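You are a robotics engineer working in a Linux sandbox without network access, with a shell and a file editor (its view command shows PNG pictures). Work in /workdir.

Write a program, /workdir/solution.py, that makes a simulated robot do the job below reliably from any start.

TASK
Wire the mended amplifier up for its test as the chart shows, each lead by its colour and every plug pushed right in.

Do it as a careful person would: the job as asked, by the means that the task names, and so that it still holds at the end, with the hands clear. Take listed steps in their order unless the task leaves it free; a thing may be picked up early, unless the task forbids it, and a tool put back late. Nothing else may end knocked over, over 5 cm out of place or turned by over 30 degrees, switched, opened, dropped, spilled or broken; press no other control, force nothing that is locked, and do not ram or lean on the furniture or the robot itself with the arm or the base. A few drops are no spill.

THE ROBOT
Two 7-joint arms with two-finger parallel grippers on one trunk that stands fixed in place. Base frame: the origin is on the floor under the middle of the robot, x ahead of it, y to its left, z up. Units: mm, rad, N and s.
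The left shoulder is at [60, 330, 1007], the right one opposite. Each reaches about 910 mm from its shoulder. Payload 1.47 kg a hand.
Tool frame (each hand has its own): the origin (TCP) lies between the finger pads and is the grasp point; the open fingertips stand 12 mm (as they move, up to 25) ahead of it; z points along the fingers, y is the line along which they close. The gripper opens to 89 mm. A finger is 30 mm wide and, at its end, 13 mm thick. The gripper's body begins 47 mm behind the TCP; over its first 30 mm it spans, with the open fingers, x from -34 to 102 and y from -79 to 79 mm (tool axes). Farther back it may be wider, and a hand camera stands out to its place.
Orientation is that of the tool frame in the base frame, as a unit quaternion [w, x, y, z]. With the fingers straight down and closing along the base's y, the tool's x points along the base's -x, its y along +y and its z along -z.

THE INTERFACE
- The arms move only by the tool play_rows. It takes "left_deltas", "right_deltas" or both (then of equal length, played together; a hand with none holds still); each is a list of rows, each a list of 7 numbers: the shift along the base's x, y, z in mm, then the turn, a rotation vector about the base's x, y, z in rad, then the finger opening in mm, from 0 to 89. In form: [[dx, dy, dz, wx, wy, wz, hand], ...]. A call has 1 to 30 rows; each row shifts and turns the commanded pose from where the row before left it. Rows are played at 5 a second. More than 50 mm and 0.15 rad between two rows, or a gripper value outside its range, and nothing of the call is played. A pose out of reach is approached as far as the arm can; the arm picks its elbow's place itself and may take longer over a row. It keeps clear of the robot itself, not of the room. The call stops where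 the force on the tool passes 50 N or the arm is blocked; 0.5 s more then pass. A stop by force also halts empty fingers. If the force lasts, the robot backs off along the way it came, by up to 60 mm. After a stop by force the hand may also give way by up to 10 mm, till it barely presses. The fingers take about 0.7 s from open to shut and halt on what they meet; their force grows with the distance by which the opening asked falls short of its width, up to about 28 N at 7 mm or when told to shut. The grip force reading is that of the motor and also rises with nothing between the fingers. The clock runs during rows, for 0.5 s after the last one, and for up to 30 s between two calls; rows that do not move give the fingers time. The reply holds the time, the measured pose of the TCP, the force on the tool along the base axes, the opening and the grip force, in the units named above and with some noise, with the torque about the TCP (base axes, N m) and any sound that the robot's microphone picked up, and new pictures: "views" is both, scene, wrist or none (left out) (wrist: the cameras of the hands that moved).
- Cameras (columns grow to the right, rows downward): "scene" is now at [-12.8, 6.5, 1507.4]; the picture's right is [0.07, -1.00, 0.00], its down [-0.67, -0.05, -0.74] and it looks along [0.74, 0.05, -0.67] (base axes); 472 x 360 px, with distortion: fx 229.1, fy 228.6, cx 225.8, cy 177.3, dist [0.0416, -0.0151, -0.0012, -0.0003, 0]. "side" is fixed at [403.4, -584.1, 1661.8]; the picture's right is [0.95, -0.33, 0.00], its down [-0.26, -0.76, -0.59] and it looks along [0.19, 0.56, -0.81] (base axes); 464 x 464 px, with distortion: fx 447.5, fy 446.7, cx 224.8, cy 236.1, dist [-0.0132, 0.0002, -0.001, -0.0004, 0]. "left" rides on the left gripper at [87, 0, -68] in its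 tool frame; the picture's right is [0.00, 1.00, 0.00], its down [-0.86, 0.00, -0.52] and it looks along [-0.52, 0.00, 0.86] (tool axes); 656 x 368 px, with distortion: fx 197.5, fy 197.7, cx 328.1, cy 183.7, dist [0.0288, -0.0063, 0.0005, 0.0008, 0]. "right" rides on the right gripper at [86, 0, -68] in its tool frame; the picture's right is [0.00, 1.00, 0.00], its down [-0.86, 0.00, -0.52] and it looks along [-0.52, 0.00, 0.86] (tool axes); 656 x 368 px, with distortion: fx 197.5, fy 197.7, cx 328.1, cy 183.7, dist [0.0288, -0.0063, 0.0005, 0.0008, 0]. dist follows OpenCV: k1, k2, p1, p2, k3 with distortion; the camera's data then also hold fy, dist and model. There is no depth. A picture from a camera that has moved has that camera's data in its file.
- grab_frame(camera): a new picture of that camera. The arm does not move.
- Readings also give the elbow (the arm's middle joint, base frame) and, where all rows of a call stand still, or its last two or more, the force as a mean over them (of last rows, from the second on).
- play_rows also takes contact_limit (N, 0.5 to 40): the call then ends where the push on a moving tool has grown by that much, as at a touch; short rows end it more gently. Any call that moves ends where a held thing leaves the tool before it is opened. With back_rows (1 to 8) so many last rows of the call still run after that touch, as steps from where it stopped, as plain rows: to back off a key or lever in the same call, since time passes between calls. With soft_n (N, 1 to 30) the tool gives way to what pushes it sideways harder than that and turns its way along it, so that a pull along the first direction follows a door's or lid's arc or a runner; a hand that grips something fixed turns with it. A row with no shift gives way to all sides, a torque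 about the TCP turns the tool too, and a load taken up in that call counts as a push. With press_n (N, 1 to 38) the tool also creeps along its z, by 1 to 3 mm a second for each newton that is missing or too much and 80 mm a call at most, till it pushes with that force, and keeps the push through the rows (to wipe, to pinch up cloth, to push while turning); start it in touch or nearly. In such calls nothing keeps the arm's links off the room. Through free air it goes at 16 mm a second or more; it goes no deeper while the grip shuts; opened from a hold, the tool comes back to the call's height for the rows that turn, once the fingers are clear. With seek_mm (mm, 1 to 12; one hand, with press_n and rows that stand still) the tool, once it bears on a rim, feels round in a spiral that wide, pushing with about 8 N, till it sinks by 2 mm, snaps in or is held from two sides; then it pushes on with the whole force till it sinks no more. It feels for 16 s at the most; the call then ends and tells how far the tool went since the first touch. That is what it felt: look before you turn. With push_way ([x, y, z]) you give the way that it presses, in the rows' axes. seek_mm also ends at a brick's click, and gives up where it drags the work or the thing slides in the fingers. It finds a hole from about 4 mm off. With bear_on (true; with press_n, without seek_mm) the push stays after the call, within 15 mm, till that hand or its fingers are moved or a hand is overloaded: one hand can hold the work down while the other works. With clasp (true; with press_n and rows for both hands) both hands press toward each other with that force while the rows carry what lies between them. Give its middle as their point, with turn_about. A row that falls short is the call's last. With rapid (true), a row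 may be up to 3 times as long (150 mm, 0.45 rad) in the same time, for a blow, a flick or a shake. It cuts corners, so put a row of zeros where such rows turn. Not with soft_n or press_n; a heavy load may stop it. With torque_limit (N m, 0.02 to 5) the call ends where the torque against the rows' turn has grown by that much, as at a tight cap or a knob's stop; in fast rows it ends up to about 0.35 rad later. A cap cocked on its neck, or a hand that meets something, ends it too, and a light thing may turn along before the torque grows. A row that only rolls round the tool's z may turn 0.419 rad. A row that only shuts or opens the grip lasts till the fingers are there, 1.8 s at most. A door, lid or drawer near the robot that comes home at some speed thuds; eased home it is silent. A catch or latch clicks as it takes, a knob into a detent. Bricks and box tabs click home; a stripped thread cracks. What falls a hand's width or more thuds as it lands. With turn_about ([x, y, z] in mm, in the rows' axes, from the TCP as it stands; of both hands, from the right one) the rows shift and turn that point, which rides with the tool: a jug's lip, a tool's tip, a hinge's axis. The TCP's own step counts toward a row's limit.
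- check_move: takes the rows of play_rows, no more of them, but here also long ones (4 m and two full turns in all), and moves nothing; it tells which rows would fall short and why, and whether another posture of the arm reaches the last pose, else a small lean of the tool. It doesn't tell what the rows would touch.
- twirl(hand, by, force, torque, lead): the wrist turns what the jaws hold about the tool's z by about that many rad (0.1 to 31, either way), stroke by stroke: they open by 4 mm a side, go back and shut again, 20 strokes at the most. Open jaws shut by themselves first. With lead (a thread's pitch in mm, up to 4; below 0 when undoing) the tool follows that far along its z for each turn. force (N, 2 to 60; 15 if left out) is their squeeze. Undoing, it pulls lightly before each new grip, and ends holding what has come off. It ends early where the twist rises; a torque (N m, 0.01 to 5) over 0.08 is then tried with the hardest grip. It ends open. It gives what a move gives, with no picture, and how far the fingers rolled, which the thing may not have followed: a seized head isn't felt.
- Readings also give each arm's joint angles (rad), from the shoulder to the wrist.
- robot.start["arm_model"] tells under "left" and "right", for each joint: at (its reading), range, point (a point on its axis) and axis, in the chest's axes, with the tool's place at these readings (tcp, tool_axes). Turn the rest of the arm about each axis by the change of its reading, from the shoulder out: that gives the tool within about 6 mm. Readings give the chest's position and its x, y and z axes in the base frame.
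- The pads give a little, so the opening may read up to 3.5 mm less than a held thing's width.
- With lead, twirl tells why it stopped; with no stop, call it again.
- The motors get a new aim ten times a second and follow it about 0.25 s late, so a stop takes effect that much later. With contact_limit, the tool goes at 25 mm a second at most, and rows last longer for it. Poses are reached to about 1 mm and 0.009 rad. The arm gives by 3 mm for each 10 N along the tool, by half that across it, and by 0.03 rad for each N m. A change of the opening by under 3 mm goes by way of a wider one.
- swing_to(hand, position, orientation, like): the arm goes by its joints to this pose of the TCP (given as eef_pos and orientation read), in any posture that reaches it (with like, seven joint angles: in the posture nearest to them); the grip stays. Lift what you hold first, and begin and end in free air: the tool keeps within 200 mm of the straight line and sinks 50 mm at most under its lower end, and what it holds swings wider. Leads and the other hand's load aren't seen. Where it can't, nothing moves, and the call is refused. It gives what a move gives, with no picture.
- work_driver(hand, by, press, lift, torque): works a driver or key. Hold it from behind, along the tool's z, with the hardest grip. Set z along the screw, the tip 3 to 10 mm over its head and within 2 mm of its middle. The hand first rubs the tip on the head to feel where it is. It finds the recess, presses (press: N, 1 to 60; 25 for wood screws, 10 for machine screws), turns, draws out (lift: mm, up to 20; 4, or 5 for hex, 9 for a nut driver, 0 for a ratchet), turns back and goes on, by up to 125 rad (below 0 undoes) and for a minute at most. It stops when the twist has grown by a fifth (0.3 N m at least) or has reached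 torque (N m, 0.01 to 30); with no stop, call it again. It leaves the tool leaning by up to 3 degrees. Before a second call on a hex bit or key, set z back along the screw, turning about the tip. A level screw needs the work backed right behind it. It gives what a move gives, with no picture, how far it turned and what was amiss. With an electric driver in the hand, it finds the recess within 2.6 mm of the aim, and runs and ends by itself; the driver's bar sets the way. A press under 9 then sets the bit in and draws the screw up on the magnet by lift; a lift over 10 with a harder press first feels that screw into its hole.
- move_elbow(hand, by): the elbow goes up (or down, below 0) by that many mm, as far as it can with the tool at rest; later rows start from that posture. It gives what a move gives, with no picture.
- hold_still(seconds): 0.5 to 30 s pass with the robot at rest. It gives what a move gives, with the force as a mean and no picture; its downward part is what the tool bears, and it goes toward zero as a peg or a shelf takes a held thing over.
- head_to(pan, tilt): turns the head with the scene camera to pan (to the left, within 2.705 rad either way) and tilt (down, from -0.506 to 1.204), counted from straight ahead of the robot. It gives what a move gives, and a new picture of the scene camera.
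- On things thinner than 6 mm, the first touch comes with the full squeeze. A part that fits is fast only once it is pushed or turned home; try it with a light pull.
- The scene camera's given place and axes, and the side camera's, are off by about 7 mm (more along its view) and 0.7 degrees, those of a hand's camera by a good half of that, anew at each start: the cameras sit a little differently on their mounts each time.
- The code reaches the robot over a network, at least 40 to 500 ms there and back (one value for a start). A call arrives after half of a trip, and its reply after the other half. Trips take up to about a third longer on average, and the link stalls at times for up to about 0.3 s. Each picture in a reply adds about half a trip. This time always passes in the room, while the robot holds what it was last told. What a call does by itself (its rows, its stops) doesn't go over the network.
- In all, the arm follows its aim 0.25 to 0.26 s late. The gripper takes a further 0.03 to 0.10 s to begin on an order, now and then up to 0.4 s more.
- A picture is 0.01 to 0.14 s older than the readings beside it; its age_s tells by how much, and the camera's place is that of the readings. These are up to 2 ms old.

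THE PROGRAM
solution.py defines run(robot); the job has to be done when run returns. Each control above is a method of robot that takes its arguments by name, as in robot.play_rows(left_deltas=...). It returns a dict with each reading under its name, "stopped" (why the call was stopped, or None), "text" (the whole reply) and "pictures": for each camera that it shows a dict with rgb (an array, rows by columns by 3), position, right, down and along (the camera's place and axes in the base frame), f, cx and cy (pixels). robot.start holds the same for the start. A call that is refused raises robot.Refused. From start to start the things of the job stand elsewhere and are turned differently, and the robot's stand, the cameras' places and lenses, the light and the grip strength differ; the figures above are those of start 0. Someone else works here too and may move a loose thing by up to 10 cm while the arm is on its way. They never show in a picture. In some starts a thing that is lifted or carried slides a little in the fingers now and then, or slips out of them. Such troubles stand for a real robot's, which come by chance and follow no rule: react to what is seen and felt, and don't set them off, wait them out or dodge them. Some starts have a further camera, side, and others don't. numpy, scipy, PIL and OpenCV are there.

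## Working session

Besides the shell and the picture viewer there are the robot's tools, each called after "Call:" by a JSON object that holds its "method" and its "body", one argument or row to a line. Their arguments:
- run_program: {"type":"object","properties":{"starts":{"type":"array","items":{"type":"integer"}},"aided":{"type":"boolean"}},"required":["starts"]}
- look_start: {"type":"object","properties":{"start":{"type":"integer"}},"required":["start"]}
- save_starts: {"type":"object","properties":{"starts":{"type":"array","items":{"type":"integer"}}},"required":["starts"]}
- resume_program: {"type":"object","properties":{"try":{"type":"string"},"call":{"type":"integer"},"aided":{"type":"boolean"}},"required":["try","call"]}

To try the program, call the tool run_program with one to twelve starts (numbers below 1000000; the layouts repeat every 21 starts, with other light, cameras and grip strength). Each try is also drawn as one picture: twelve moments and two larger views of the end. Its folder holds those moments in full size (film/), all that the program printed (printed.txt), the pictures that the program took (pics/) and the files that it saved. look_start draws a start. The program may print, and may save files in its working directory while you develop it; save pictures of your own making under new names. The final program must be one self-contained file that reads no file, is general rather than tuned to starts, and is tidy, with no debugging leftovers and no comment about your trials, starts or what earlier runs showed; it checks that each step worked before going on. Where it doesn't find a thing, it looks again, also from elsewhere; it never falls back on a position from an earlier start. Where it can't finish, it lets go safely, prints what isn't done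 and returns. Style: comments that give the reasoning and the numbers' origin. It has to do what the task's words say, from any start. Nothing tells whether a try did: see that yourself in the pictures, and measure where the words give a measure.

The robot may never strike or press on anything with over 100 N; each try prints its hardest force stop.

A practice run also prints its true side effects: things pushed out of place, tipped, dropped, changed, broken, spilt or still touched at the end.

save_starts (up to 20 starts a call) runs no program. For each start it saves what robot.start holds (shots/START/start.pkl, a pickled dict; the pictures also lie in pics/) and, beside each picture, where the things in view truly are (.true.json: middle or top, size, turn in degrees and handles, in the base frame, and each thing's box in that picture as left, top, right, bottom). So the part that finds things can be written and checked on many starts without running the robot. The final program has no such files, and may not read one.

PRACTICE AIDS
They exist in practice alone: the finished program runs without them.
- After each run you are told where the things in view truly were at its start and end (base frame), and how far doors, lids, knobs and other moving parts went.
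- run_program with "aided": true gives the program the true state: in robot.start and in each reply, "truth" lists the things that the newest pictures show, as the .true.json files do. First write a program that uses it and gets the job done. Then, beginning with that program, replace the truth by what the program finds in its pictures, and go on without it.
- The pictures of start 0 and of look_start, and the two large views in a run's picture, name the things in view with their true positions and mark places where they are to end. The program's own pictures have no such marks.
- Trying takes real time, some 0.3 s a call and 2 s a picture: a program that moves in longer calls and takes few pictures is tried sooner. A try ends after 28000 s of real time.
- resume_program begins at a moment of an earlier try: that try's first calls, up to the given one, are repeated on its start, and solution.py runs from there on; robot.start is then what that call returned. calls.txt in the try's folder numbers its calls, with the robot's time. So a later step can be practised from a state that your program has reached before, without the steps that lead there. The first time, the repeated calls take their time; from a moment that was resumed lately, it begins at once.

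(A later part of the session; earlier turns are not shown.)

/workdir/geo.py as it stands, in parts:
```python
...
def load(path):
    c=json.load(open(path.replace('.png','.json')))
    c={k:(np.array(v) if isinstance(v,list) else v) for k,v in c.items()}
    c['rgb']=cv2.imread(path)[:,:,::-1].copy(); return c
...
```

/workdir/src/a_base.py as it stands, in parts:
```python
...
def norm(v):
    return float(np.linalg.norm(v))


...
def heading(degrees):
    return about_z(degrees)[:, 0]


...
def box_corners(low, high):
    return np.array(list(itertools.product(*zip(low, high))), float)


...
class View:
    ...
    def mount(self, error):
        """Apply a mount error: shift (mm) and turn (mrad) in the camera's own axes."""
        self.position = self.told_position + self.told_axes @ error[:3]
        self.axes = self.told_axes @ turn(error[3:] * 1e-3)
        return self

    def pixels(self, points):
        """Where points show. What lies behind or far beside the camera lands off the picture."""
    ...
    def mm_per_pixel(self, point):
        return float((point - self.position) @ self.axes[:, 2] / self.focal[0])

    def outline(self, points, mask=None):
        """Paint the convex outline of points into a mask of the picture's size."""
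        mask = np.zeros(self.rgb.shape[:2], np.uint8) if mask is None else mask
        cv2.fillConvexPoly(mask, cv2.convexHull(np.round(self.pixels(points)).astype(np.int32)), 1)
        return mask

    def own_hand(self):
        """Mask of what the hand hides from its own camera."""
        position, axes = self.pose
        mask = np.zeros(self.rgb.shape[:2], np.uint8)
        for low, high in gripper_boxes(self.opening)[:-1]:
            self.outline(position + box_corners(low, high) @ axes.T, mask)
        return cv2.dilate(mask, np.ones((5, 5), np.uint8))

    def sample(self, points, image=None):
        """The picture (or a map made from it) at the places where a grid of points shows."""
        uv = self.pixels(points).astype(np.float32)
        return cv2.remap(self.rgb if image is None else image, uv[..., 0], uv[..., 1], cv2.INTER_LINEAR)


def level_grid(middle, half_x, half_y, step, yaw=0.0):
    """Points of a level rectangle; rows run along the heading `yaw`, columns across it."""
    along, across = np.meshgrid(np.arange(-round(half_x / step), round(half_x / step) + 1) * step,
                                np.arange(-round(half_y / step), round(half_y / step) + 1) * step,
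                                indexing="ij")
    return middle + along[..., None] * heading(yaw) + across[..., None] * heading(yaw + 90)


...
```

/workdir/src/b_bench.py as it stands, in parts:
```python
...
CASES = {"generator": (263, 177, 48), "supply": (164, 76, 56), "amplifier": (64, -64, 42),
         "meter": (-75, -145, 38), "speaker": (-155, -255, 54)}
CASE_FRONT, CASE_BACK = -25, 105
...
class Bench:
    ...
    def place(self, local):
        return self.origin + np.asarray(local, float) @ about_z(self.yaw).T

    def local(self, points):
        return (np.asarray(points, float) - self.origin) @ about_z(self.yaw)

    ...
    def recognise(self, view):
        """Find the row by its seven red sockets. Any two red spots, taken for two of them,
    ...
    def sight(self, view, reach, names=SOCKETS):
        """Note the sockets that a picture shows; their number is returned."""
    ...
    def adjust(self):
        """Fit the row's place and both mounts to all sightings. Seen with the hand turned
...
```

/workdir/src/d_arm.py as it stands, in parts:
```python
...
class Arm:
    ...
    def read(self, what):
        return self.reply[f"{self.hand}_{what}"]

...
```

```bash
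cd /workdir && cat src/b_bench.py && cat src/d_arm.py && cat src/dbg.py && cat e4.py && cat show.py geo.py
```

```text
# ---------------------------------------------------------------- the instruments

# Measured in close pictures, in mm from the bench top under the middle of the amplifier's
# front row: back, left, up. Each instrument: its left side, its right side, its height.
CASES = {"generator": (263, 177, 48), "supply": (164, 76, 56), "amplifier": (64, -64, 42),
         "meter": (-75, -145, 38), "speaker": (-155, -255, 54)}
CASE_FRONT, CASE_BACK = -25, 105
# Each socket: its instrument, how far back and left it is, and whether its ring is red.
SOCKETS = {
    "generator OUT": ("generator", 0, 235, True), "generator COM": ("generator", 0, 205, False),
    "supply +12 V": ("supply", 0, 135, True), "supply 0 V": ("supply", 0, 105, False),
    "amplifier V+": ("amplifier", 45, 45, True), "amplifier GND": ("amplifier", 45, 15, False),
    "amplifier SPK+": ("amplifier", 45, -45, True), "amplifier IN": ("amplifier", 0, 45, True),
    "amplifier COM": ("amplifier", 0, 15, False), "amplifier SPK-": ("amplifier", 0, -45, False),
    "meter A": ("meter", 0, -95, True), "meter COM": ("meter", 0, -125, False),
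    "speaker -": ("speaker", 0, -190, False), "speaker +": ("speaker", 0, -220, True)}
LAYOUT = {name: vec(back, left, CASES[case][2]) for name, (case, back, left, _) in SOCKETS.items()}


def find_socket(view, guess, reach):
    """The pixel of the socket within `reach` mm of `guess`, or None.

    Seen from above, every socket shows two pale rings, 2.3 to 3.3 mm and 7 to 8 mm from its
    middle, on ground that is dark in green light whether the socket is red or black."""
    u, v = view.pixels(guess)
    ray = guess - view.position
    height, width = view.rgb.shape[:2]
    if not (10 < u < width - 10 and 10 < v < height - 10) or -ray[2] < 0.45 * norm(ray):
        return None
    step = 0.25
    radius = np.linalg.norm(level_grid(np.zeros(3), 8.5, 8.5, step), axis=-1)
    rings = (((radius > 2.3) & (radius < 3.3)) | ((radius > 7.0) & (radius < 8.1))).astype(np.float32)
    rings = cv2.GaussianBlur(rings, (0, 0), 0.7 * norm(ray) / view.focal[0] / step)
    grid = level_grid(guess, reach + 8.5, reach + 8.5, step)
    patch = view.sample(grid, view.rgb[..., 1].astype(np.float32))
    scores = cv2.matchTemplate(patch, rings, cv2.TM_CCOEFF_NORMED, mask=(radius < 7.9).astype(np.float32))
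    scores = np.nan_to_num(scores, posinf=0.0, neginf=0.0)
    at = peak(scores)
    if at is None or scores.max() < 0.7:
        return None
    return view.pixels(guess + vec(at[0] * step - reach, at[1] * step - reach, 0))


class Bench:
    """Where the instruments stand, and how each hand camera really sits on its mount."""

    def __init__(self):
        self.origin, self.yaw = None, 0.0
        self.mounts = {hand: np.zeros(6) for hand in HANDS}
        self.offsets = {name: np.zeros(3) for name in SOCKETS}
        self.sightings = []

    @property
    def top(self):
        return self.origin[2]

    def place(self, local):
        return self.origin + np.asarray(local, float) @ about_z(self.yaw).T

    def local(self, points):
        return (np.asarray(points, float) - self.origin) @ about_z(self.yaw)

    def socket(self, name):
        return self.place(LAYOUT[name]) + self.offsets[name]

    def recognise(self, view):
        """Find the row by its seven red sockets. Any two red spots, taken for two of them,
        fix its place, turn and height; the guess that explains the most spots wins."""
        rgb = view.rgb.astype(np.float32) + 8
        red = (rgb[..., 0] > 1.9 * np.maximum(rgb[..., 1], rgb[..., 2])).astype(np.uint8)
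        _, _, stats, spots = cv2.connectedComponentsWithStats(red)
        spots = spots[(stats[:, 4] >= 10) & (stats[:, 2:4].max(1) < 30)]
        if len(spots) < 5:
            return False
        rays = view.rays(spots)
        slopes = rays[:, :2] / -np.minimum(rays[:, 2:], -1e-3)
        reds = np.array([LAYOUT[name] for name in SOCKETS if SOCKETS[name][3]])
        best = (0.0, None, None)
        for a, b in itertools.combinations(reds, 2):
            for i, j in itertools.permutations(range(len(spots)), 2):
                drop = 300.0
                for _ in range(3):
                    span = slopes[i] * (drop - a[2]) - slopes[j] * (drop - b[2])
                    drop = a[2] + (drop - a[2]) * norm((a - b)[:2]) / max(norm(span), 1e-6)
                yaw = wrap(bearing(span) - bearing(a - b))
                if abs(yaw) > 45 or not 120 < drop < 600:
                    continue
                origin = view.position + vec(*slopes[i] * (drop - a[2]), a[2] - drop) - about_z(yaw) @ a
                shown = view.pixels(origin + reds @ about_z(yaw).T)
                misses = np.linalg.norm(shown[:, None] - spots, axis=-1).min(1)
                score = np.exp(-(misses / 4) ** 2).sum()
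                if score > best[0]:
                    best = (score, origin, yaw)
        if best[0] < 4.2:
            return False
        _, self.origin, self.yaw = best
        return True

    def sight(self, view, reach, names=SOCKETS):
        """Note the sockets that a picture shows; their number is returned."""
        view.mount(self.mounts[view.hand])
        found = {name: find_socket(view, self.socket(name), reach) for name in names}
        found = {name: pixel for name, pixel in found.items() if pixel is not None}
        if found:
            self.sightings.append((view, found))
        return len(found)

    def adjust(self):
        """Fit the row's place and both mounts to all sightings. Seen with the hand turned
        different ways, a mount's error shifts the sockets differently and so gives itself
        away. Weights: a sighting is good to 0.15 px; a mount is off by some 4 mm and 7 mrad."""
        names = list(SOCKETS)
        spread = np.r_[np.tile([4, 4, 4, 7, 7, 7], 2), np.full(3 * len(names), 1.0)]

        def adopt(x):
            self.origin, self.yaw = x[:3].copy(), x[3]
            self.mounts = dict(zip(HANDS, x[4:16].reshape(2, 6).copy()))
            self.offsets = dict(zip(names, x[16:].reshape(-1, 3).copy()))

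        def misses(x):
            adopt(x)
            axes = about_z(self.yaw)
            places = {name: self.origin + axes @ LAYOUT[name] + self.offsets[name] for name in names}
            errors = [(view.mount(self.mounts[view.hand]).pixels([places[name] for name in found])
                       - list(found.values())).ravel() / 0.15 for view, found in self.sightings]
            return np.concatenate(errors + [x[4:] / spread])

        first = np.r_[self.origin, self.yaw, *self.mounts.values(), *self.offsets.values()]
        fit = least_squares(misses, first, loss="soft_l1", f_scale=2.0, xtol=1e-5, ftol=1e-5)
        return 0.15 * float(np.median(np.abs(misses(fit.x)[:-len(spread)])))


# ---------------------------------------------------------------- the arms

class Arm:
    """One arm. Its aim is kept as a place, a yaw and a lean (see tool_axes)."""

    def __init__(self, robot, hand):
        self.robot, self.hand, self.reply = robot, hand, robot.start
        self.shoulder = vec(60, 330 * SIDE[hand], 1007)
        self.grip = min(89.0, self.read("grip_width"))
        self.aim_here()

    def read(self, what):
        return self.reply[f"{self.hand}_{what}"]

    @property
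    def pose(self):
        w, x, y, z = self.read("orientation")
        return np.array(self.read("eef_pos"), float), Rotation.from_quat([x, y, z, w]).as_matrix()

    def aim_here(self):
        """Take the measured pose for the aim, as the robot does after a stop."""
        self.position, self.axes = self.pose
        yaw = bearing(self.axes[:, 1]) - 90
        self.lean = float(np.degrees(np.arctan2(self.axes[:, 2] @ heading(yaw), -self.axes[2, 2])))
        middle = self.free_yaw(self.position) + SIDE[self.hand] * np.degrees(self.read("joint angles")[6])
        self.yaw = middle + wrap(yaw - middle)

    def free_yaw(self, position):
        """The yaw at which the last joint is in the middle of its range: the camera then
        looks back at the shoulder. The hand can turn nearly half a turn from it either way."""
        return bearing(position - self.shoulder) + 180

    def rows_to(self, stops, step):
        """Rows through stops of (place, yaw, lean); None keeps the value."""
        rows, position, axes, yaw, lean = [], self.position, self.axes, self.yaw, self.lean
        for place, new_yaw, new_lean in stops:
            place = position if place is None else np.asarray(place, float)
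            new_lean = lean if new_lean is None else new_lean
            if new_yaw is None:
                new_yaw = yaw
            else:
                new_yaw = self.free_yaw(place) + wrap(new_yaw - self.free_yaw(place))
            count = int(max(1, np.ceil(norm(place - position) / step),
                            np.ceil(np.hypot(new_yaw - yaw, new_lean - lean) / 7.8)))
            for t in np.arange(1, count + 1) / count:
                new_axes = tool_axes(yaw + t * (new_yaw - yaw), lean + t * (new_lean - lean))
                rows.append([*(place - position) / count, *turn_of(new_axes @ axes.T), self.grip])
                axes = new_axes
            position, yaw, lean = place, new_yaw, new_lean
        return rows, (position, axes, yaw, lean)

    def play(self, rows, **options):
        rows = [[float(value) for value in row] for row in rows]
        self.reply = self.robot.play_rows(**{self.hand + "_deltas": rows}, **options)
        return self.reply

    def go(self, *stops, step=40.0, rest=0, **options):
        """Move through the stops; False if the arm was stopped or fell short."""
        rows, aim = self.rows_to(stops, step)
        rows += [[0, 0, 0, 0, 0, 0, self.grip]] * rest
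        for first in range(0, len(rows), 30):
            self.play(rows[first:first + 30], **options)
            if self.reply["stopped"]:
                self.aim_here()
                return False
        position, axes = self.pose
        if "out of reach" in self.reply["text"] and (
                norm(position - aim[0]) > 4 or norm(turn_of(axes @ aim[1].T)) > 0.03):
            self.aim_here()
            return False
        self.position, self.axes, self.yaw, self.lean = aim
        return True

    def picture(self):
        picture = self.robot.grab_frame(camera=self.hand)["pictures"][self.hand]
        return View(picture, self.hand, self.pose, self.read("grip_width"))


import pickle, time, os
np.set_printoptions(precision=1,suppress=True,linewidth=200)
class Spy:
    def __init__(s,robot,verbose=True):
        s.r=robot; s.start=robot.start; s.Refused=robot.Refused; s.log=[('start',{},robot.start)]; s.n=0; s.verbose=verbose; s.t0=time.time()
    def __getattr__(s,name):
        f=getattr(s.r,name)
        def g(**k):
            t=time.time(); o=f(**k); s.n+=1
            s.log.append((name,k,o))
            if s.verbose:
                extra=[l for l in o['text'].split('\n') if not l.startswith(('left_','right_','time_s','chest','head pan','left joints','right joints','taken'))]
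                opts={a:b for a,b in k.items() if not a.endswith('_deltas')}
                hs=[h for h in HANDS if h+'_deltas' in k or k.get('hand')==h]
                line=f"  #{s.n} {name[:5]} {opts if opts and name!='swing_to' else ''} real={time.time()-t:.1f}"
                if 'time_s' in o and name!='check_move':
                    line+=f" t={o['time_s']}"
                    for h in hs: line+=f" {h[0]} n={len(k.get(h+'_deltas',[]))} p={o[h+'_eef_pos']} F={o[h+'_force']} w={o[h+'_grip_width']} gf={o[h+'_grasp_force']} q={np.array(o[h+'_joint angles'])}"
                print(line, *( ['>>',extra] if extra else []))
            return o
        return g
    def save(s):
        pickle.dump(s.log,open('log.pkl','wb')); print('real time',round(time.time()-s.t0))
def run(robot):
    robot=Spy(robot); arms={h:Arm(robot,h) for h in HANDS}; bench=Bench(); views=[]
    def park(a): a.go((vec(400,430*SIDE[a.hand],1000),a.free_yaw(vec(400,430*SIDE[a.hand],0)),0))
    def look(a,*stop):
        ok=a.go(*stop,rest=2); v=a.picture(); views.append(v); return v
    try:
        for h in HANDS:
            a=arms[h]; s=SIDE[h]
            if h=='left': arms['right'].go((vec(400,-430,1050),None,None))
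            v=look(a,(vec(580,100*s,930),20*s*0,0))
            if bench.origin is None: print('recognised',bench.recognise(v),bench.origin,bench.yaw)
            print(bench.sight(v,14),bench.adjust())
            for loc,yaw,lean,reach in [((-50,350*s,200),90*s,-5,14),((-70,110*s,130),180,-20,14),((-110,60*s,130),180,-80,12)]:
                v=look(a,(bench.place(loc),yaw,lean)); print(bench.sight(v,reach),bench.adjust())
            park(a)
        print('BENCH',bench.origin,bench.yaw,bench.mounts); print(np.array(list(bench.offsets.values())).T)
    finally:
        robot.save(); pickle.dump([dict(v.__dict__) for v in views],open('views.pkl','wb'))
import sys,cv2,numpy as np
# usage: show.py out scale cols file[:x0,y0,x1,y1] ...
out,sc,cols=sys.argv[1],float(sys.argv[2]),int(sys.argv[3]); ims=[]
for a in sys.argv[4:]:
    f,*c=a.split(':'); im=cv2.imread(f)
    if c:
        x0,y0,x1,y1=map(int,c[0].split(',')); im=im[y0:y1,x0:x1]
    im=cv2.resize(im,None,fx=sc,fy=sc,interpolation=cv2.INTER_CUBIC); cv2.putText(im,f.split('/')[-1],(5,18),0,0.6,(0,255,255),1); ims.append(im)
H=max(i.shape[0] for i in ims);W=max(i.shape[1] for i in ims)
ims=[cv2.copyMakeBorder(i,0,H-i.shape[0],0,W-i.shape[1],0) for i in ims]
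while len(ims)%cols: ims.append(np.zeros_like(ims[0]))
cv2.imwrite('/workdir/v/'+out+'.png',np.vstack([np.hstack(ims[i:i+cols]) for i in range(0,len(ims),cols)]))
import numpy as np, cv2, json, pickle
def load(path):
    c=json.load(open(path.replace('.png','.json')))
    c={k:(np.array(v) if isinstance(v,list) else v) for k,v in c.items()}
    c['rgb']=cv2.imread(path)[:,:,::-1].copy(); return c
def KD(c): return np.array([[c['f'],0,c['cx']],[0,c['fy'],c['cy']],[0,0,1.]]),np.array(c['dist'],float)
def Rc(c): return np.array([c['right'],c['down'],c['along']]).T
def ray(c,uv):
    K,D=KD(c); n=cv2.undistortPointsIter(np.array(uv,float).reshape(-1,1,2),K,D,None,None,(3,30,1e-8)).reshape(-1,2)
    d=np.c_[n,np.ones(len(n))]@Rc(c).T; return d/np.linalg.norm(d,axis=1)[:,None]
def proj(c,P):
    K,D=KD(c); X=(np.array(P,float).reshape(-1,3)-c['position'])@Rc(c)
    return cv2.projectPoints(X,np.zeros(3),np.zeros(3),K,D)[0].reshape(-1,2)
def onz(c,uv,z):
    d=ray(c,uv); return c['position']+d*((z-c['position'][2])/d[:,2])[:,None]
def tri(obs):
    A=np.zeros((3,3));b=np.zeros(3)
    for c,uv in obs:
        d=ray(c,uv)[0];M=np.eye(3)-np.outer(d,d);A+=M;b+=M@c['position']
    P=np.linalg.solve(A,b); return P,[np.round(np.linalg.norm(proj(c,P)[0]-uv),2) for c,uv in obs]
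def ortho(c,z,x0,x1,y0,y1,s=2):
    X,Y=np.meshgrid(np.arange(x1,x0,-1/s),np.arange(y1,y0,-1/s),indexing='ij')
    uv=proj(c,np.c_[X.ravel(),Y.ravel(),np.full(X.size,z)]).reshape(*X.shape,2).astype(np.float32)
    return cv2.remap(c['rgb'],uv[...,0],uv[...,1],cv2.INTER_CUBIC)
```

```bash
cd /workdir && ls runs/006_start0 runs/006_start0/pics && python3 show.py a 1 2 $(ls runs/006_start4/pics/*.png | grep -E "left|right" | tail -8) && ls -la --time-style=full-iso runs/006_start*/log.pkl
```

```text
runs/006_start0:
calls.txt
film
film.png
log.pkl
pics
printed.txt
solution.py
views.pkl

runs/006_start0/pics:
000_left.json
000_left.png
000_right.json
000_right.png
000_scene.json
000_scene.png
000_side.json
000_side.png
003_left.json
003_left.png
006_left.json
006_left.png
008_left.json
008_left.png
011_left.json
011_left.png
015_right.json
015_right.png
017_right.json
017_right.png
020_right.json
020_right.png
022_right.json
022_right.png
-rw-r--r-- 1 agent agent 8493174 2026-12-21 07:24:18.267704684 +0000 runs/006_start0/log.pkl
-rw-r--r-- 1 agent agent 8493171 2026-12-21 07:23:51.402901884 +0000 runs/006_start15/log.pkl
-rw-r--r-- 1 agent agent 8493198 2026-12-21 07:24:22.563704684 +0000 runs/006_start2/log.pkl
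-rw-r--r-- 1 agent agent 8493677 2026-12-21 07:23:54.471704684 +0000 runs/006_start4/log.pkl
-rw-r--r-- 1 agent agent 8493166 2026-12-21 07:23:51.395704684 +0000 runs/006_start6/log.pkl
-rw-r--r-- 1 agent agent 8500122 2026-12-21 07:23:58.383704684 +0000 runs/006_start9/log.pkl
```

View /workdir/v/a.png

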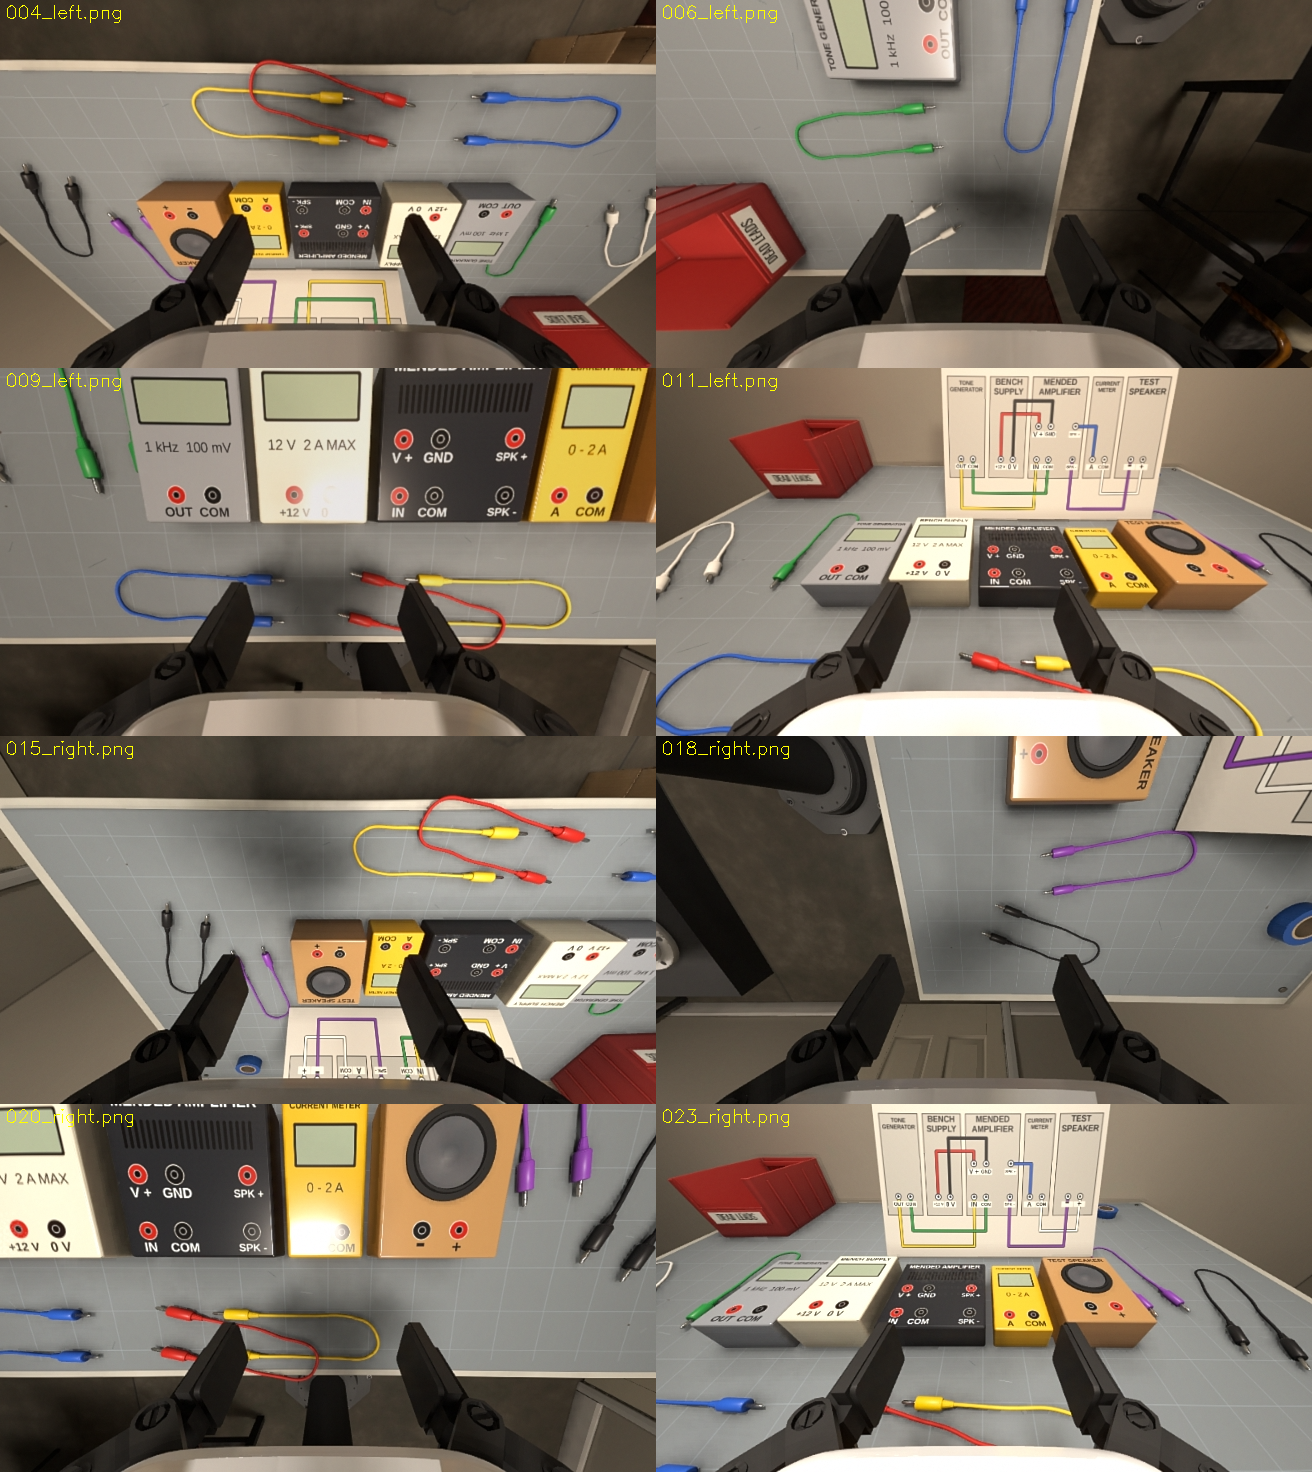

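```bash
cd /workdir && cat > off.py <<'E'
import pickle,sys,os,glob,json
import numpy as np,cv2
np.set_printoptions(precision=2,suppress=True,linewidth=200)
def source(*fs):
    g={}
    exec(''.join(open('/workdir/src/'+f+'.py').read() for f in fs),g); return g
def views(run,g):
    out=[]
    for d in pickle.load(open(f'/workdir/runs/{run}/views.pkl','rb')):
        v=g['View'].__new__(g['View']); v.__dict__.update(d); out.append(v)
    return out
def survey(run,g):
    vs=views(run,g); b=g['Bench'](); b.recognise(vs[0].mount(np.zeros(6)))
    for v in vs: b.sight(v,14); b.adjust()
    for v in vs: v.mount(b.mounts[v.hand])
    return b,vs
def montage(name,ims,cols,rgb=True):
    ims=[np.dstack([i]*3) if i.ndim==2 else i for i in ims]
    H=max(i.shape[0] for i in ims);W=max(i.shape[1] for i in ims)
    ims=[cv2.copyMakeBorder(i,0,H-i.shape[0]+2,0,W-i.shape[1]+2,0) for i in ims]
    while len(ims)%cols: ims.append(np.zeros_like(ims[0]))
    m=np.vstack([np.hstack(ims[i:i+cols]) for i in range(0,len(ims),cols)])
    cv2.imwrite('/workdir/v/'+name+'.png',m[:,:,::-1] if rgb else m)
E
cat > t3.py <<'E'
from off import *
g=source('a_base','b_bench'); globals().update({k:v for k,v in g.items() if not k.startswith('__')})
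ims=[];S={}
for s in (0,2,4,6,9,15):
    b,vs=survey(f'006_start{s}',g); S[s]=(b.__dict__.copy(),[v.__dict__ for v in vs]); S[s][0]['sightings']=[]
    print(s,b.origin,round(b.yaw,2))
    G=level_grid(b.place((50,0,0)),300,750,1.25,b.yaw)[::-1,::-1]
    im=np.zeros(G.shape,np.uint8)
    for v in (vs[0],vs[4],vs[1],vs[5]):
        ok=v.sample(G,1-v.own_hand())>0
        if v in (vs[1],vs[5]): ok&=(np.abs(b.local(G)[...,1])>330)
        im[ok]=v.sample(G)[ok]
    for y in range(-700,701,100): cv2.line(im,(int((750-y)/1.25),0),(int((750-y)/1.25),12),(0,255,255),1)
    ims.append(im)
pickle.dump(S,open('survey6.pkl','wb'))
montage('a',ims[:3],1)
st=pickle.load(open('shots/0/start.pkl','rb'))
for h in ('left','right'): print(json.dumps(st['arm_model'][h]))
E
python3 t3.py; pip list 2>/dev/null | head -40
```

```text
0 [669.56   9.38 742.74] -0.04
2 [669.11   9.42 741.91] -0.06
4 [670.75 110.25 742.07] 0.05
6 [669.67   9.03 741.35] -0.1
9 [669.25   9.4  741.79] -0.04
15 [670.26  59.94 742.45] 0.04
{"at": [0.66462, -0.37228, -0.28292, 2.20941, -0.10577, 1.29224, -2.71277], "range": [[-3.05433, 3.05433], [-2.02458, 2.05949], [-3.05433, 3.05433], [-0.05236, 3.15905], [-3.05433, 3.05433], [-1.65806, 3.10669], [-3.05433, 3.05433]], "point": [[60.0, 330.0, 0.0], [60.0, 330.0, 0.0], [-23.9, 395.7, 272.9], [22.1, 378.3, 291.3], [344.2, 239.8, 271.2], [344.2, 239.8, 271.2], [413.3, 208.2, 174.2]], "axis": [[0.0, 0.0, -1.0], [0.6168, 0.7871, 0.0], [0.2863, -0.2243, -0.9315], [0.3876, 0.9162, -0.1015], [-0.8742, 0.4003, 0.2749], [0.4163, 0.9092, 0.0], [0.0, 0.0, 1.0]], "slides": [false, false, false, false, false, false, false], "tcp": [413.3, 208.2, 24.4], "tool_axes": [[-1.0, 0.0005, 0.0], [0.0005, 1.0, 0.0], [0.0, 0.0, -1.0]]}
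{"at": [1.39609, -0.58154, -0.82537, 2.15478, -0.4215, 1.42, -2.41292], "range": [[-3.05433, 3.05433], [-2.02458, 2.05949], [-3.05433, 3.05433], [-0.05236, 3.15905], [-3.05433, 3.05433], [-1.65806, 3.10669], [-3.05433, 3.05433]], "point": [[60.0, -330.0, 0.0], [60.0, -330.0, 0.0], [32.0, -488.5, 244.8], [75.2, -465.9, 264.4], [357.1, -257.3, 283.0], [357.1, -257.3, 283.0], [413.9, -206.8, 186.0]], "axis": [[0.0, 0.0, 1.0], [-0.9848, 0.1737, 0.0], [-0.0955, -0.541, 0.8356], [-0.5614, 0.7225, 0.4037], [0.7384, 0.6575, -0.1499], [-0.6651, 0.7468, -0.0009], [0.0009, -0.0004, -1.0]], "slides": [false, false, false, false, false, false, false], "tcp": [414.0, -206.9, 36.2], "tool_axes": [[-1.0, 0.0011, -0.0009], [0.0011, 1.0, -0.0004], [0.0009, -0.0004, -1.0]]}
```

View /workdir/v/a.png

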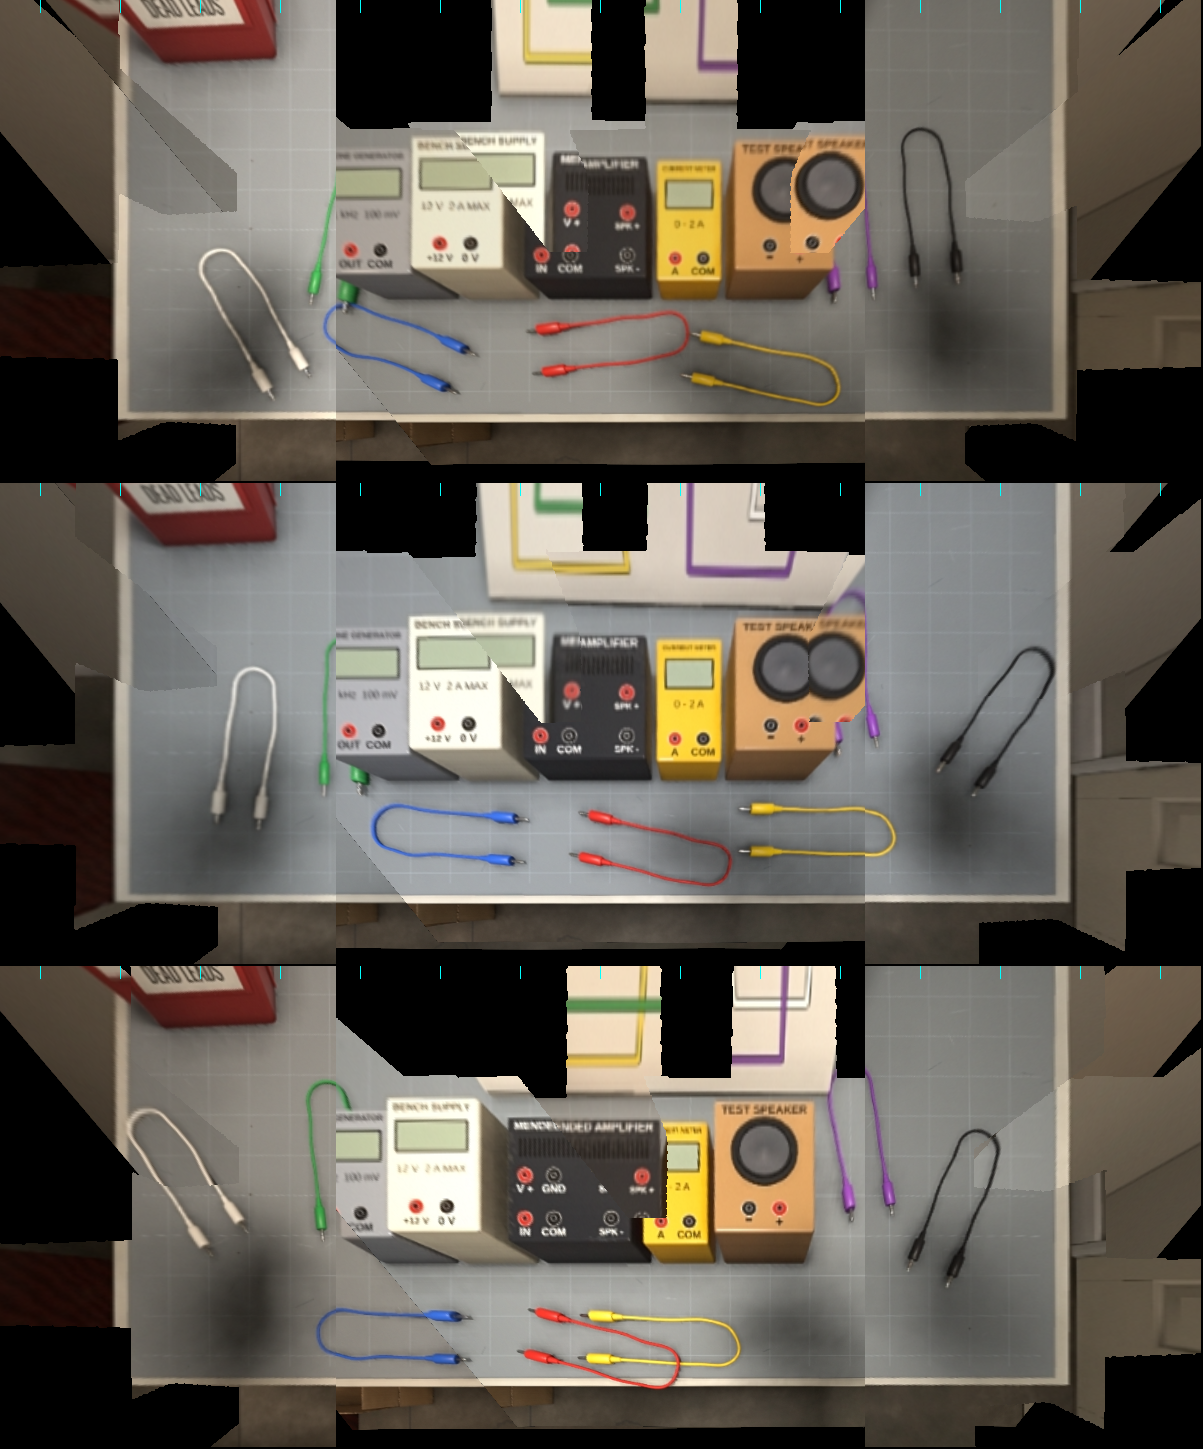

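```bash
cd /workdir && python3 - <<'E'
import pickle
L=pickle.load(open('runs/006_start4/log.pkl','rb'))
for t in L[0][2]['truth']: print({k:v for k,v in t.items() if k not in('box',)})
print(L[0][2].keys())
E
cat runs/006_start4/printed.txt | cut -c1-260 | head -30; grep -h "check" runs/00[2-5]*/printed.txt | cut -c1-600 | head -5
```

```text
{'name': 'red test lead', 'centre': [530.0, 77.0, 745.0], 'corners': [[534.0, 13.0, 747.0], [576.0, 144.0, 748.0], [525.0, 158.0, 748.0], [498.0, 22.0, 746.0]], 'top_z': 748.0}
{'name': 'red plug', 'centre': [583.0, 173.0, 748.0], 'size': [11.0, 11.0, 42.0], 'yaw': 165.0, 'tilt': 90, 'foot_top_z': [742.0, 753.0]}
{'name': 'red plug', 'centre': [533.0, 187.0, 748.0], 'size': [11.0, 11.0, 42.0], 'yaw': 165.0, 'tilt': 90, 'foot_top_z': [742.0, 753.0]}
{'name': 'black test lead', 'centre': [747.0, -345.0, 745.0], 'corners': [[797.0, -383.0, 744.0], [813.0, -353.0, 744.0], [686.0, -291.0, 748.0], [666.0, -339.0, 748.0]], 'top_z': 748.0}
{'name': 'black plug', 'centre': [658.0, -280.0, 748.0], 'size': [11.0, 11.0, 42.0], 'yaw': -113.0, 'tilt': 90, 'foot_top_z': [742.0, 753.0]}
{'name': 'black plug', 'centre': [638.0, -328.0, 748.0], 'size': [11.0, 11.0, 42.0], 'yaw': -113.0, 'tilt': 90, 'foot_top_z': [742.0, 753.0]}
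{'name': 'yellow test lead', 'centre': [550.0, 4.0, 745.0], 'corners': [[565.0, -54.0, 744.0], [579.0, 80.0, 748.0], [527.0, 82.0, 748.0], [529.0, -59.0, 744.0]], 'top_z': 748.0}
{'name': 'yellow plug', 'centre': [581.0, 110.0, 748.0], 'size': [11.0, 11.0, 42.0], 'yaw': 177.0, 'tilt': 90, 'foot_top_z': [742.0, 753.0]}
{'name': 'yellow plug', 'centre': [529.0, 112.0, 748.0], 'size': [11.0, 11.0, 42.0], 'yaw': 177.0, 'tilt': 90, 'foot_top_z': [742.0, 753.0]}
{'name': 'green test lead', 'centre': [805.0, 443.0, 745.0], 'corners': [[731.0, 409.0, 748.0], [867.0, 434.0, 744.0], [866.0, 468.0, 744.0], [725.0, 460.0, 748.0]], 'top_z': 748.0}
{'name': 'green plug', 'centre': [695.0, 457.0, 748.0], 'size': [11.0, 11.0, 42.0], 'yaw': -83.0, 'tilt': 90, 'foot_top_z': [742.0, 753.0]}
{'name': 'green plug', 'centre': [701.0, 405.0, 748.0], 'size': [11.0, 11.0, 42.0], 'yaw': -83.0, 'tilt': 90, 'foot_top_z': [742.0, 753.0]}
{'name': 'blue test lead', 'centre': [559.0, 397.0, 745.0], 'corners': [[582.0, 318.0, 748.0], [581.0, 454.0, 744.0], [543.0, 455.0, 744.0], [530.0, 321.0, 748.0]], 'top_z': 748.0}
{'name': 'blue plug', 'centre': [529.0, 291.0, 748.0], 'size': [11.0, 11.0, 42.0], 'yaw': -3.0, 'tilt': 90, 'foot_top_z': [742.0, 753.0]}
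{'name': 'blue plug', 'centre': [580.0, 288.0, 748.0], 'size': [11.0, 11.0, 42.0], 'yaw': -3.0, 'tilt': 90, 'foot_top_z': [742.0, 753.0]}
{'name': 'white test lead', 'centre': [776.0, 641.0, 745.0], 'corners': [[727.0, 575.0, 748.0], [836.0, 661.0, 744.0], [819.0, 691.0, 744.0], [698.0, 618.0, 748.0]], 'top_z': 748.0}
dict_keys(['stopped', 'text', 'time_s', 'left_eef_pos', 'left_orientation', 'left_force', 'left_wrist_torque', 'left_grip_width', 'left_grasp_force', 'left_joint angles', 'left_elbow', 'right_eef_pos', 'right_orientation', 'right_force', 'right_wrist_torque', 'right_grip_width', 'right_grasp_force', 'right_joint angles', 'right_elbow', 'chest position', 'chest axes', 'head pan, tilt', 'truth', 'pictures', 'arm_model'])
  #1 play_  real=1.9 t=2.5 r n=9 p=[399.2, -429.2, 1049.7] F=[0.2, 1.3, 0.9] w=88.9 gf=0.0 q=[ 0.8 -0.7 -0.8  2.2 -0.5  1.5 -3. ]
  #2 play_  real=2.1 t=5.1 l n=10 p=[580.0, 99.6, 929.2] F=[0.2, -0.7, -0.1] w=88.9 gf=0.1 q=[ 0.9  0.4 -0.6  1.7  0.3  1.1 -2.9]
  #3 grab_ {'camera': 'left'} real=2.3
recognised True [668.9 107.8 735.3] -0.3449885345780217
8 0.0012473313297789448
  #4 play_  real=2.9 t=9.4 l n=14 p=[620.0, 458.9, 935.1] F=[0.0, 0.5, -0.6] w=88.9 gf=0.1 q=[ 0.5  0.6 -0.9  1.6  0.6  1.3 -2.2]
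  #5 grab_ {'camera': 'left'} real=2.6
1 0.0012064584054343186
  #6 play_  real=2.8 t=13.2 l n=14 p=[600.4, 218.7, 864.9] F=[0.7, -0.2, -0.2] w=88.9 gf=0.0 q=[ 1.4  0.6 -1.2  2.1  0.9  0.6 -0.4]
  #7 grab_ {'camera': 'left'} real=2.3
11 0.005975425408280444
  #8 play_  real=2.6 t=16.9 l n=10 p=[560.7, 169.7, 867.8] F=[0.1, -0.2, 0.4] w=88.9 gf=0.0 q=[ 2.1  1.9 -1.3  2.4  3.   0.4 -1.1]
  #9 grab_ {'camera': 'left'} real=1.4
8 0.021793854365185442
  #10 play_  real=3.0 t=20.6 l n=11 p=[399.3, 431.4, 1000.4] F=[0.6, -0.2, -0.5] w=88.9 gf=0.0 q=[ 1.7  0.7 -2.3  2.3  0.6  1.4 -0.5]
  #11 play_  real=3.0 t=23.7 r n=12 p=[577.7, -99.0, 928.3] F=[-0.1, -0.3, 0.1] w=88.9 gf=0.1 q=[ 1.1  0.5 -0.8  1.7  0.4  1.1 -3. ]
  #12 grab_ {'camera': 'right'} real=1.3
8 0.020965827031083965
  #13 play_  real=2.9 t=28.1 r n=14 p=[619.5, -239.7, 942.2] F=[-0.3, 0.0, -0.4] w=88.9 gf=0.1 q=[ 1.   0.6 -1.1  1.6  0.6  1.3 -1.8]
  #14 grab_ {'camera': 'right'} real=1.8
1 0.026397399800501375
  #15 play_  real=2.7 t=32.1 r n=14 p=[599.9, 0.6, 872.5] F=[0.3, -0.4, -0.2] w=88.9 gf=0.0 q=[ 1.6  1.  -1.2  1.7  1.   0.9  0. ]
  #16 grab_ {'camera': 'right'} real=1.2
10 0.04746712137152543
  #17 play_  real=2.8 t=35.8 r n=10 p=[559.7, 50.4, 873.5] F=[-0.1, 0.5, -0.6] w=88.9 gf=0.1 q=[ 2.   1.7 -1.3  2.   1.4 -0.   0.5]
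  #18 grab_ {'camera': 'right'} real=2.3
9 0.06616159868420368
  #19 play_  real=3.8 t=40.1 r n=14 p=[397.6, -430.6, 1000.1] F=[0.7, 0.3, 0.2] w=88.9 gf=0.1 q=[ 2.   0.6 -2.5  2.3  0.4  1.3 -0.3]
BENCH [670.7 110.2 742.1] 0.0453647894286647 {'left': array([ 1.2,  3.6, -5.6, -3.8,  3.8, -5.5]), 'right': array([ 4. ,  1.9, -0.9, -9.4, -0. , -2.9])}
[[ 0.1 -0.  -0.   0.  -0.1 -0.  -0.  -0.  -0.  -0.  -0.1 -0.1 -0.1  0.3]
```

```bash
cd /workdir && cat >> off.py <<'E'
def six(g):
    S=pickle.load(open('/workdir/survey6.pkl','rb')); out={}
    for s,(bd,vd) in S.items():
        b=g['Bench'](); b.__dict__.update(bd); vs=[]
        for d in vd:
            v=g['View'].__new__(g['View']); v.__dict__.update(d); vs.append(v)
        tr=pickle.load(open(f'/workdir/runs/006_start{s}/log.pkl','rb'))[0][2]['truth']
        out[s]=(b,vs,tr)
    return out
E
cat > src/c_leads.py <<'E'


# ---------------------------------------------------------------- the leads

MAT = ((-165, -575), (190, 593))  # The mat's corners as far back as the chart, in bench axes.


def against_mat(view, bench):
    """How each pixel differs from the bare mat around it (log ratio), and where the mat is in
    sight. The ratio is free of the light's colour and of soft shadows."""
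    (front, right), (back, left) = MAT
    rim = np.linspace([(front, right), (back, right), (back, left), (front, left)],
                      [(back, right), (back, left), (front, left), (front, right)], 40, axis=1).reshape(-1, 2)
    sight = np.zeros(view.rgb.shape[:2], np.uint8)
    cv2.fillPoly(sight, [np.round(view.pixels(bench.place(np.c_[rim, np.zeros(len(rim))]))).astype(np.int32)], 1)
    hidden = view.own_hand()
    for left, right, height in CASES.values():
        view.outline(bench.place(box_corners((CASE_FRONT, right, 0), (CASE_BACK, left, height))), hidden)
    sight = (sight > 0) & (hidden == 0)
    log = np.log(view.rgb.astype(np.float32) + 10)
    if sight.sum() < 500:
        return np.zeros_like(log), hidden > 0
    tint = log - log.mean(-1, keepdims=True)
    weight = (sight & (np.linalg.norm(tint - np.median(tint[sight], 0), axis=-1) < 0.1)).astype(np.float32)
    bare = weight
    for spread, tolerance in ((16, 0.25), (10, 0.12), (7, 0.12)):
        total = cv2.GaussianBlur(bare, (0, 0), spread)[..., None]
        mat = (cv2.GaussianBlur(log * bare[..., None], (0, 0), spread) + 1e-3 * np.median(log[sight], 0)) / (total + 1e-3)
        bare = weight * (np.linalg.norm(log - mat, axis=-1) < tolerance * 1.7)
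    return log - mat, hidden > 0
E
cat > t4.py <<'E'
from off import *
g=source('a_base','b_bench','c_leads'); globals().update({k:v for k,v in g.items() if not k.startswith('__')})
D=six(g); import collections
st=collections.defaultdict(list); ims=[]
for s,(b,vs,tr) in D.items():
    for i,v in enumerate(vs):
        if i%4==3: continue
        d,hid=against_mat(v,b)
        if s in(0,9) and i in (0,1,2,5): ims.append(np.where(hid[...,None],0,np.clip(128+d*110,0,255)).astype(np.uint8))
        for t in tr:
            if t['name'].endswith('plug'):
                a=heading(t['yaw']-90); P=np.array(t['centre'])-a*8; P[2]=747.5
                u,w=np.round(v.pixels(P)).astype(int)
                if 5<u<650 and 5<w<360 and not hid[w-4:w+5,u-4:u+5].any() and v.mm_per_pixel(P)<1.5 and norm(P-v.position)<380:
                    G=level_grid(P,8,3,1,t['yaw']-90); st[t['name']].append(np.median(v.sample(G,d).reshape(-1,3),0))
for k,x in st.items():
    x=np.array(x); t=x-x.mean(1,keepdims=True); h=np.degrees(np.arctan2((t[:,1]-t[:,2])/2**.5,(2*t[:,0]-t[:,1]-t[:,2])/6**.5))
    print(k,len(x),'mean',np.percentile(x.mean(1),[0,10,50,90,100]),'sat',np.percentile(np.linalg.norm(t,axis=1),[0,10,50,90,100]),'hue',np.percentile(h,[0,10,50,90,100]))
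montage('a',ims,2)
E
python3 t4.py
```

```text
red plug 42 mean [-0.58 -0.43 -0.33 -0.19 -0.13] sat [0.82 0.83 0.98 1.05 1.1 ] hue [4.06 4.39 5.06 5.78 6.26]
yellow plug 39 mean [-0.25 -0.08  0.11  0.23  0.26] sat [0.45 0.69 1.13 1.31 1.47] hue [51.04 52.05 53.89 58.11 62.12]
blue plug 35 mean [-0.43 -0.29 -0.16 -0.05 -0.01] sat [0.56 0.66 0.73 0.78 0.8 ] hue [-146.43 -145.98 -144.21 -142.17 -141.02]
green plug 20 mean [-0.44 -0.36 -0.24 -0.16 -0.13] sat [0.46 0.51 0.56 0.63 0.65] hue [128.59 129.84 132.06 133.14 133.79]
black plug 6 mean [-1.06 -1.04 -0.97 -0.77 -0.67] sat [0.04 0.05 0.06 0.07 0.08] hue [ 7.43  8.75 16.03 20.89 21.71]
```

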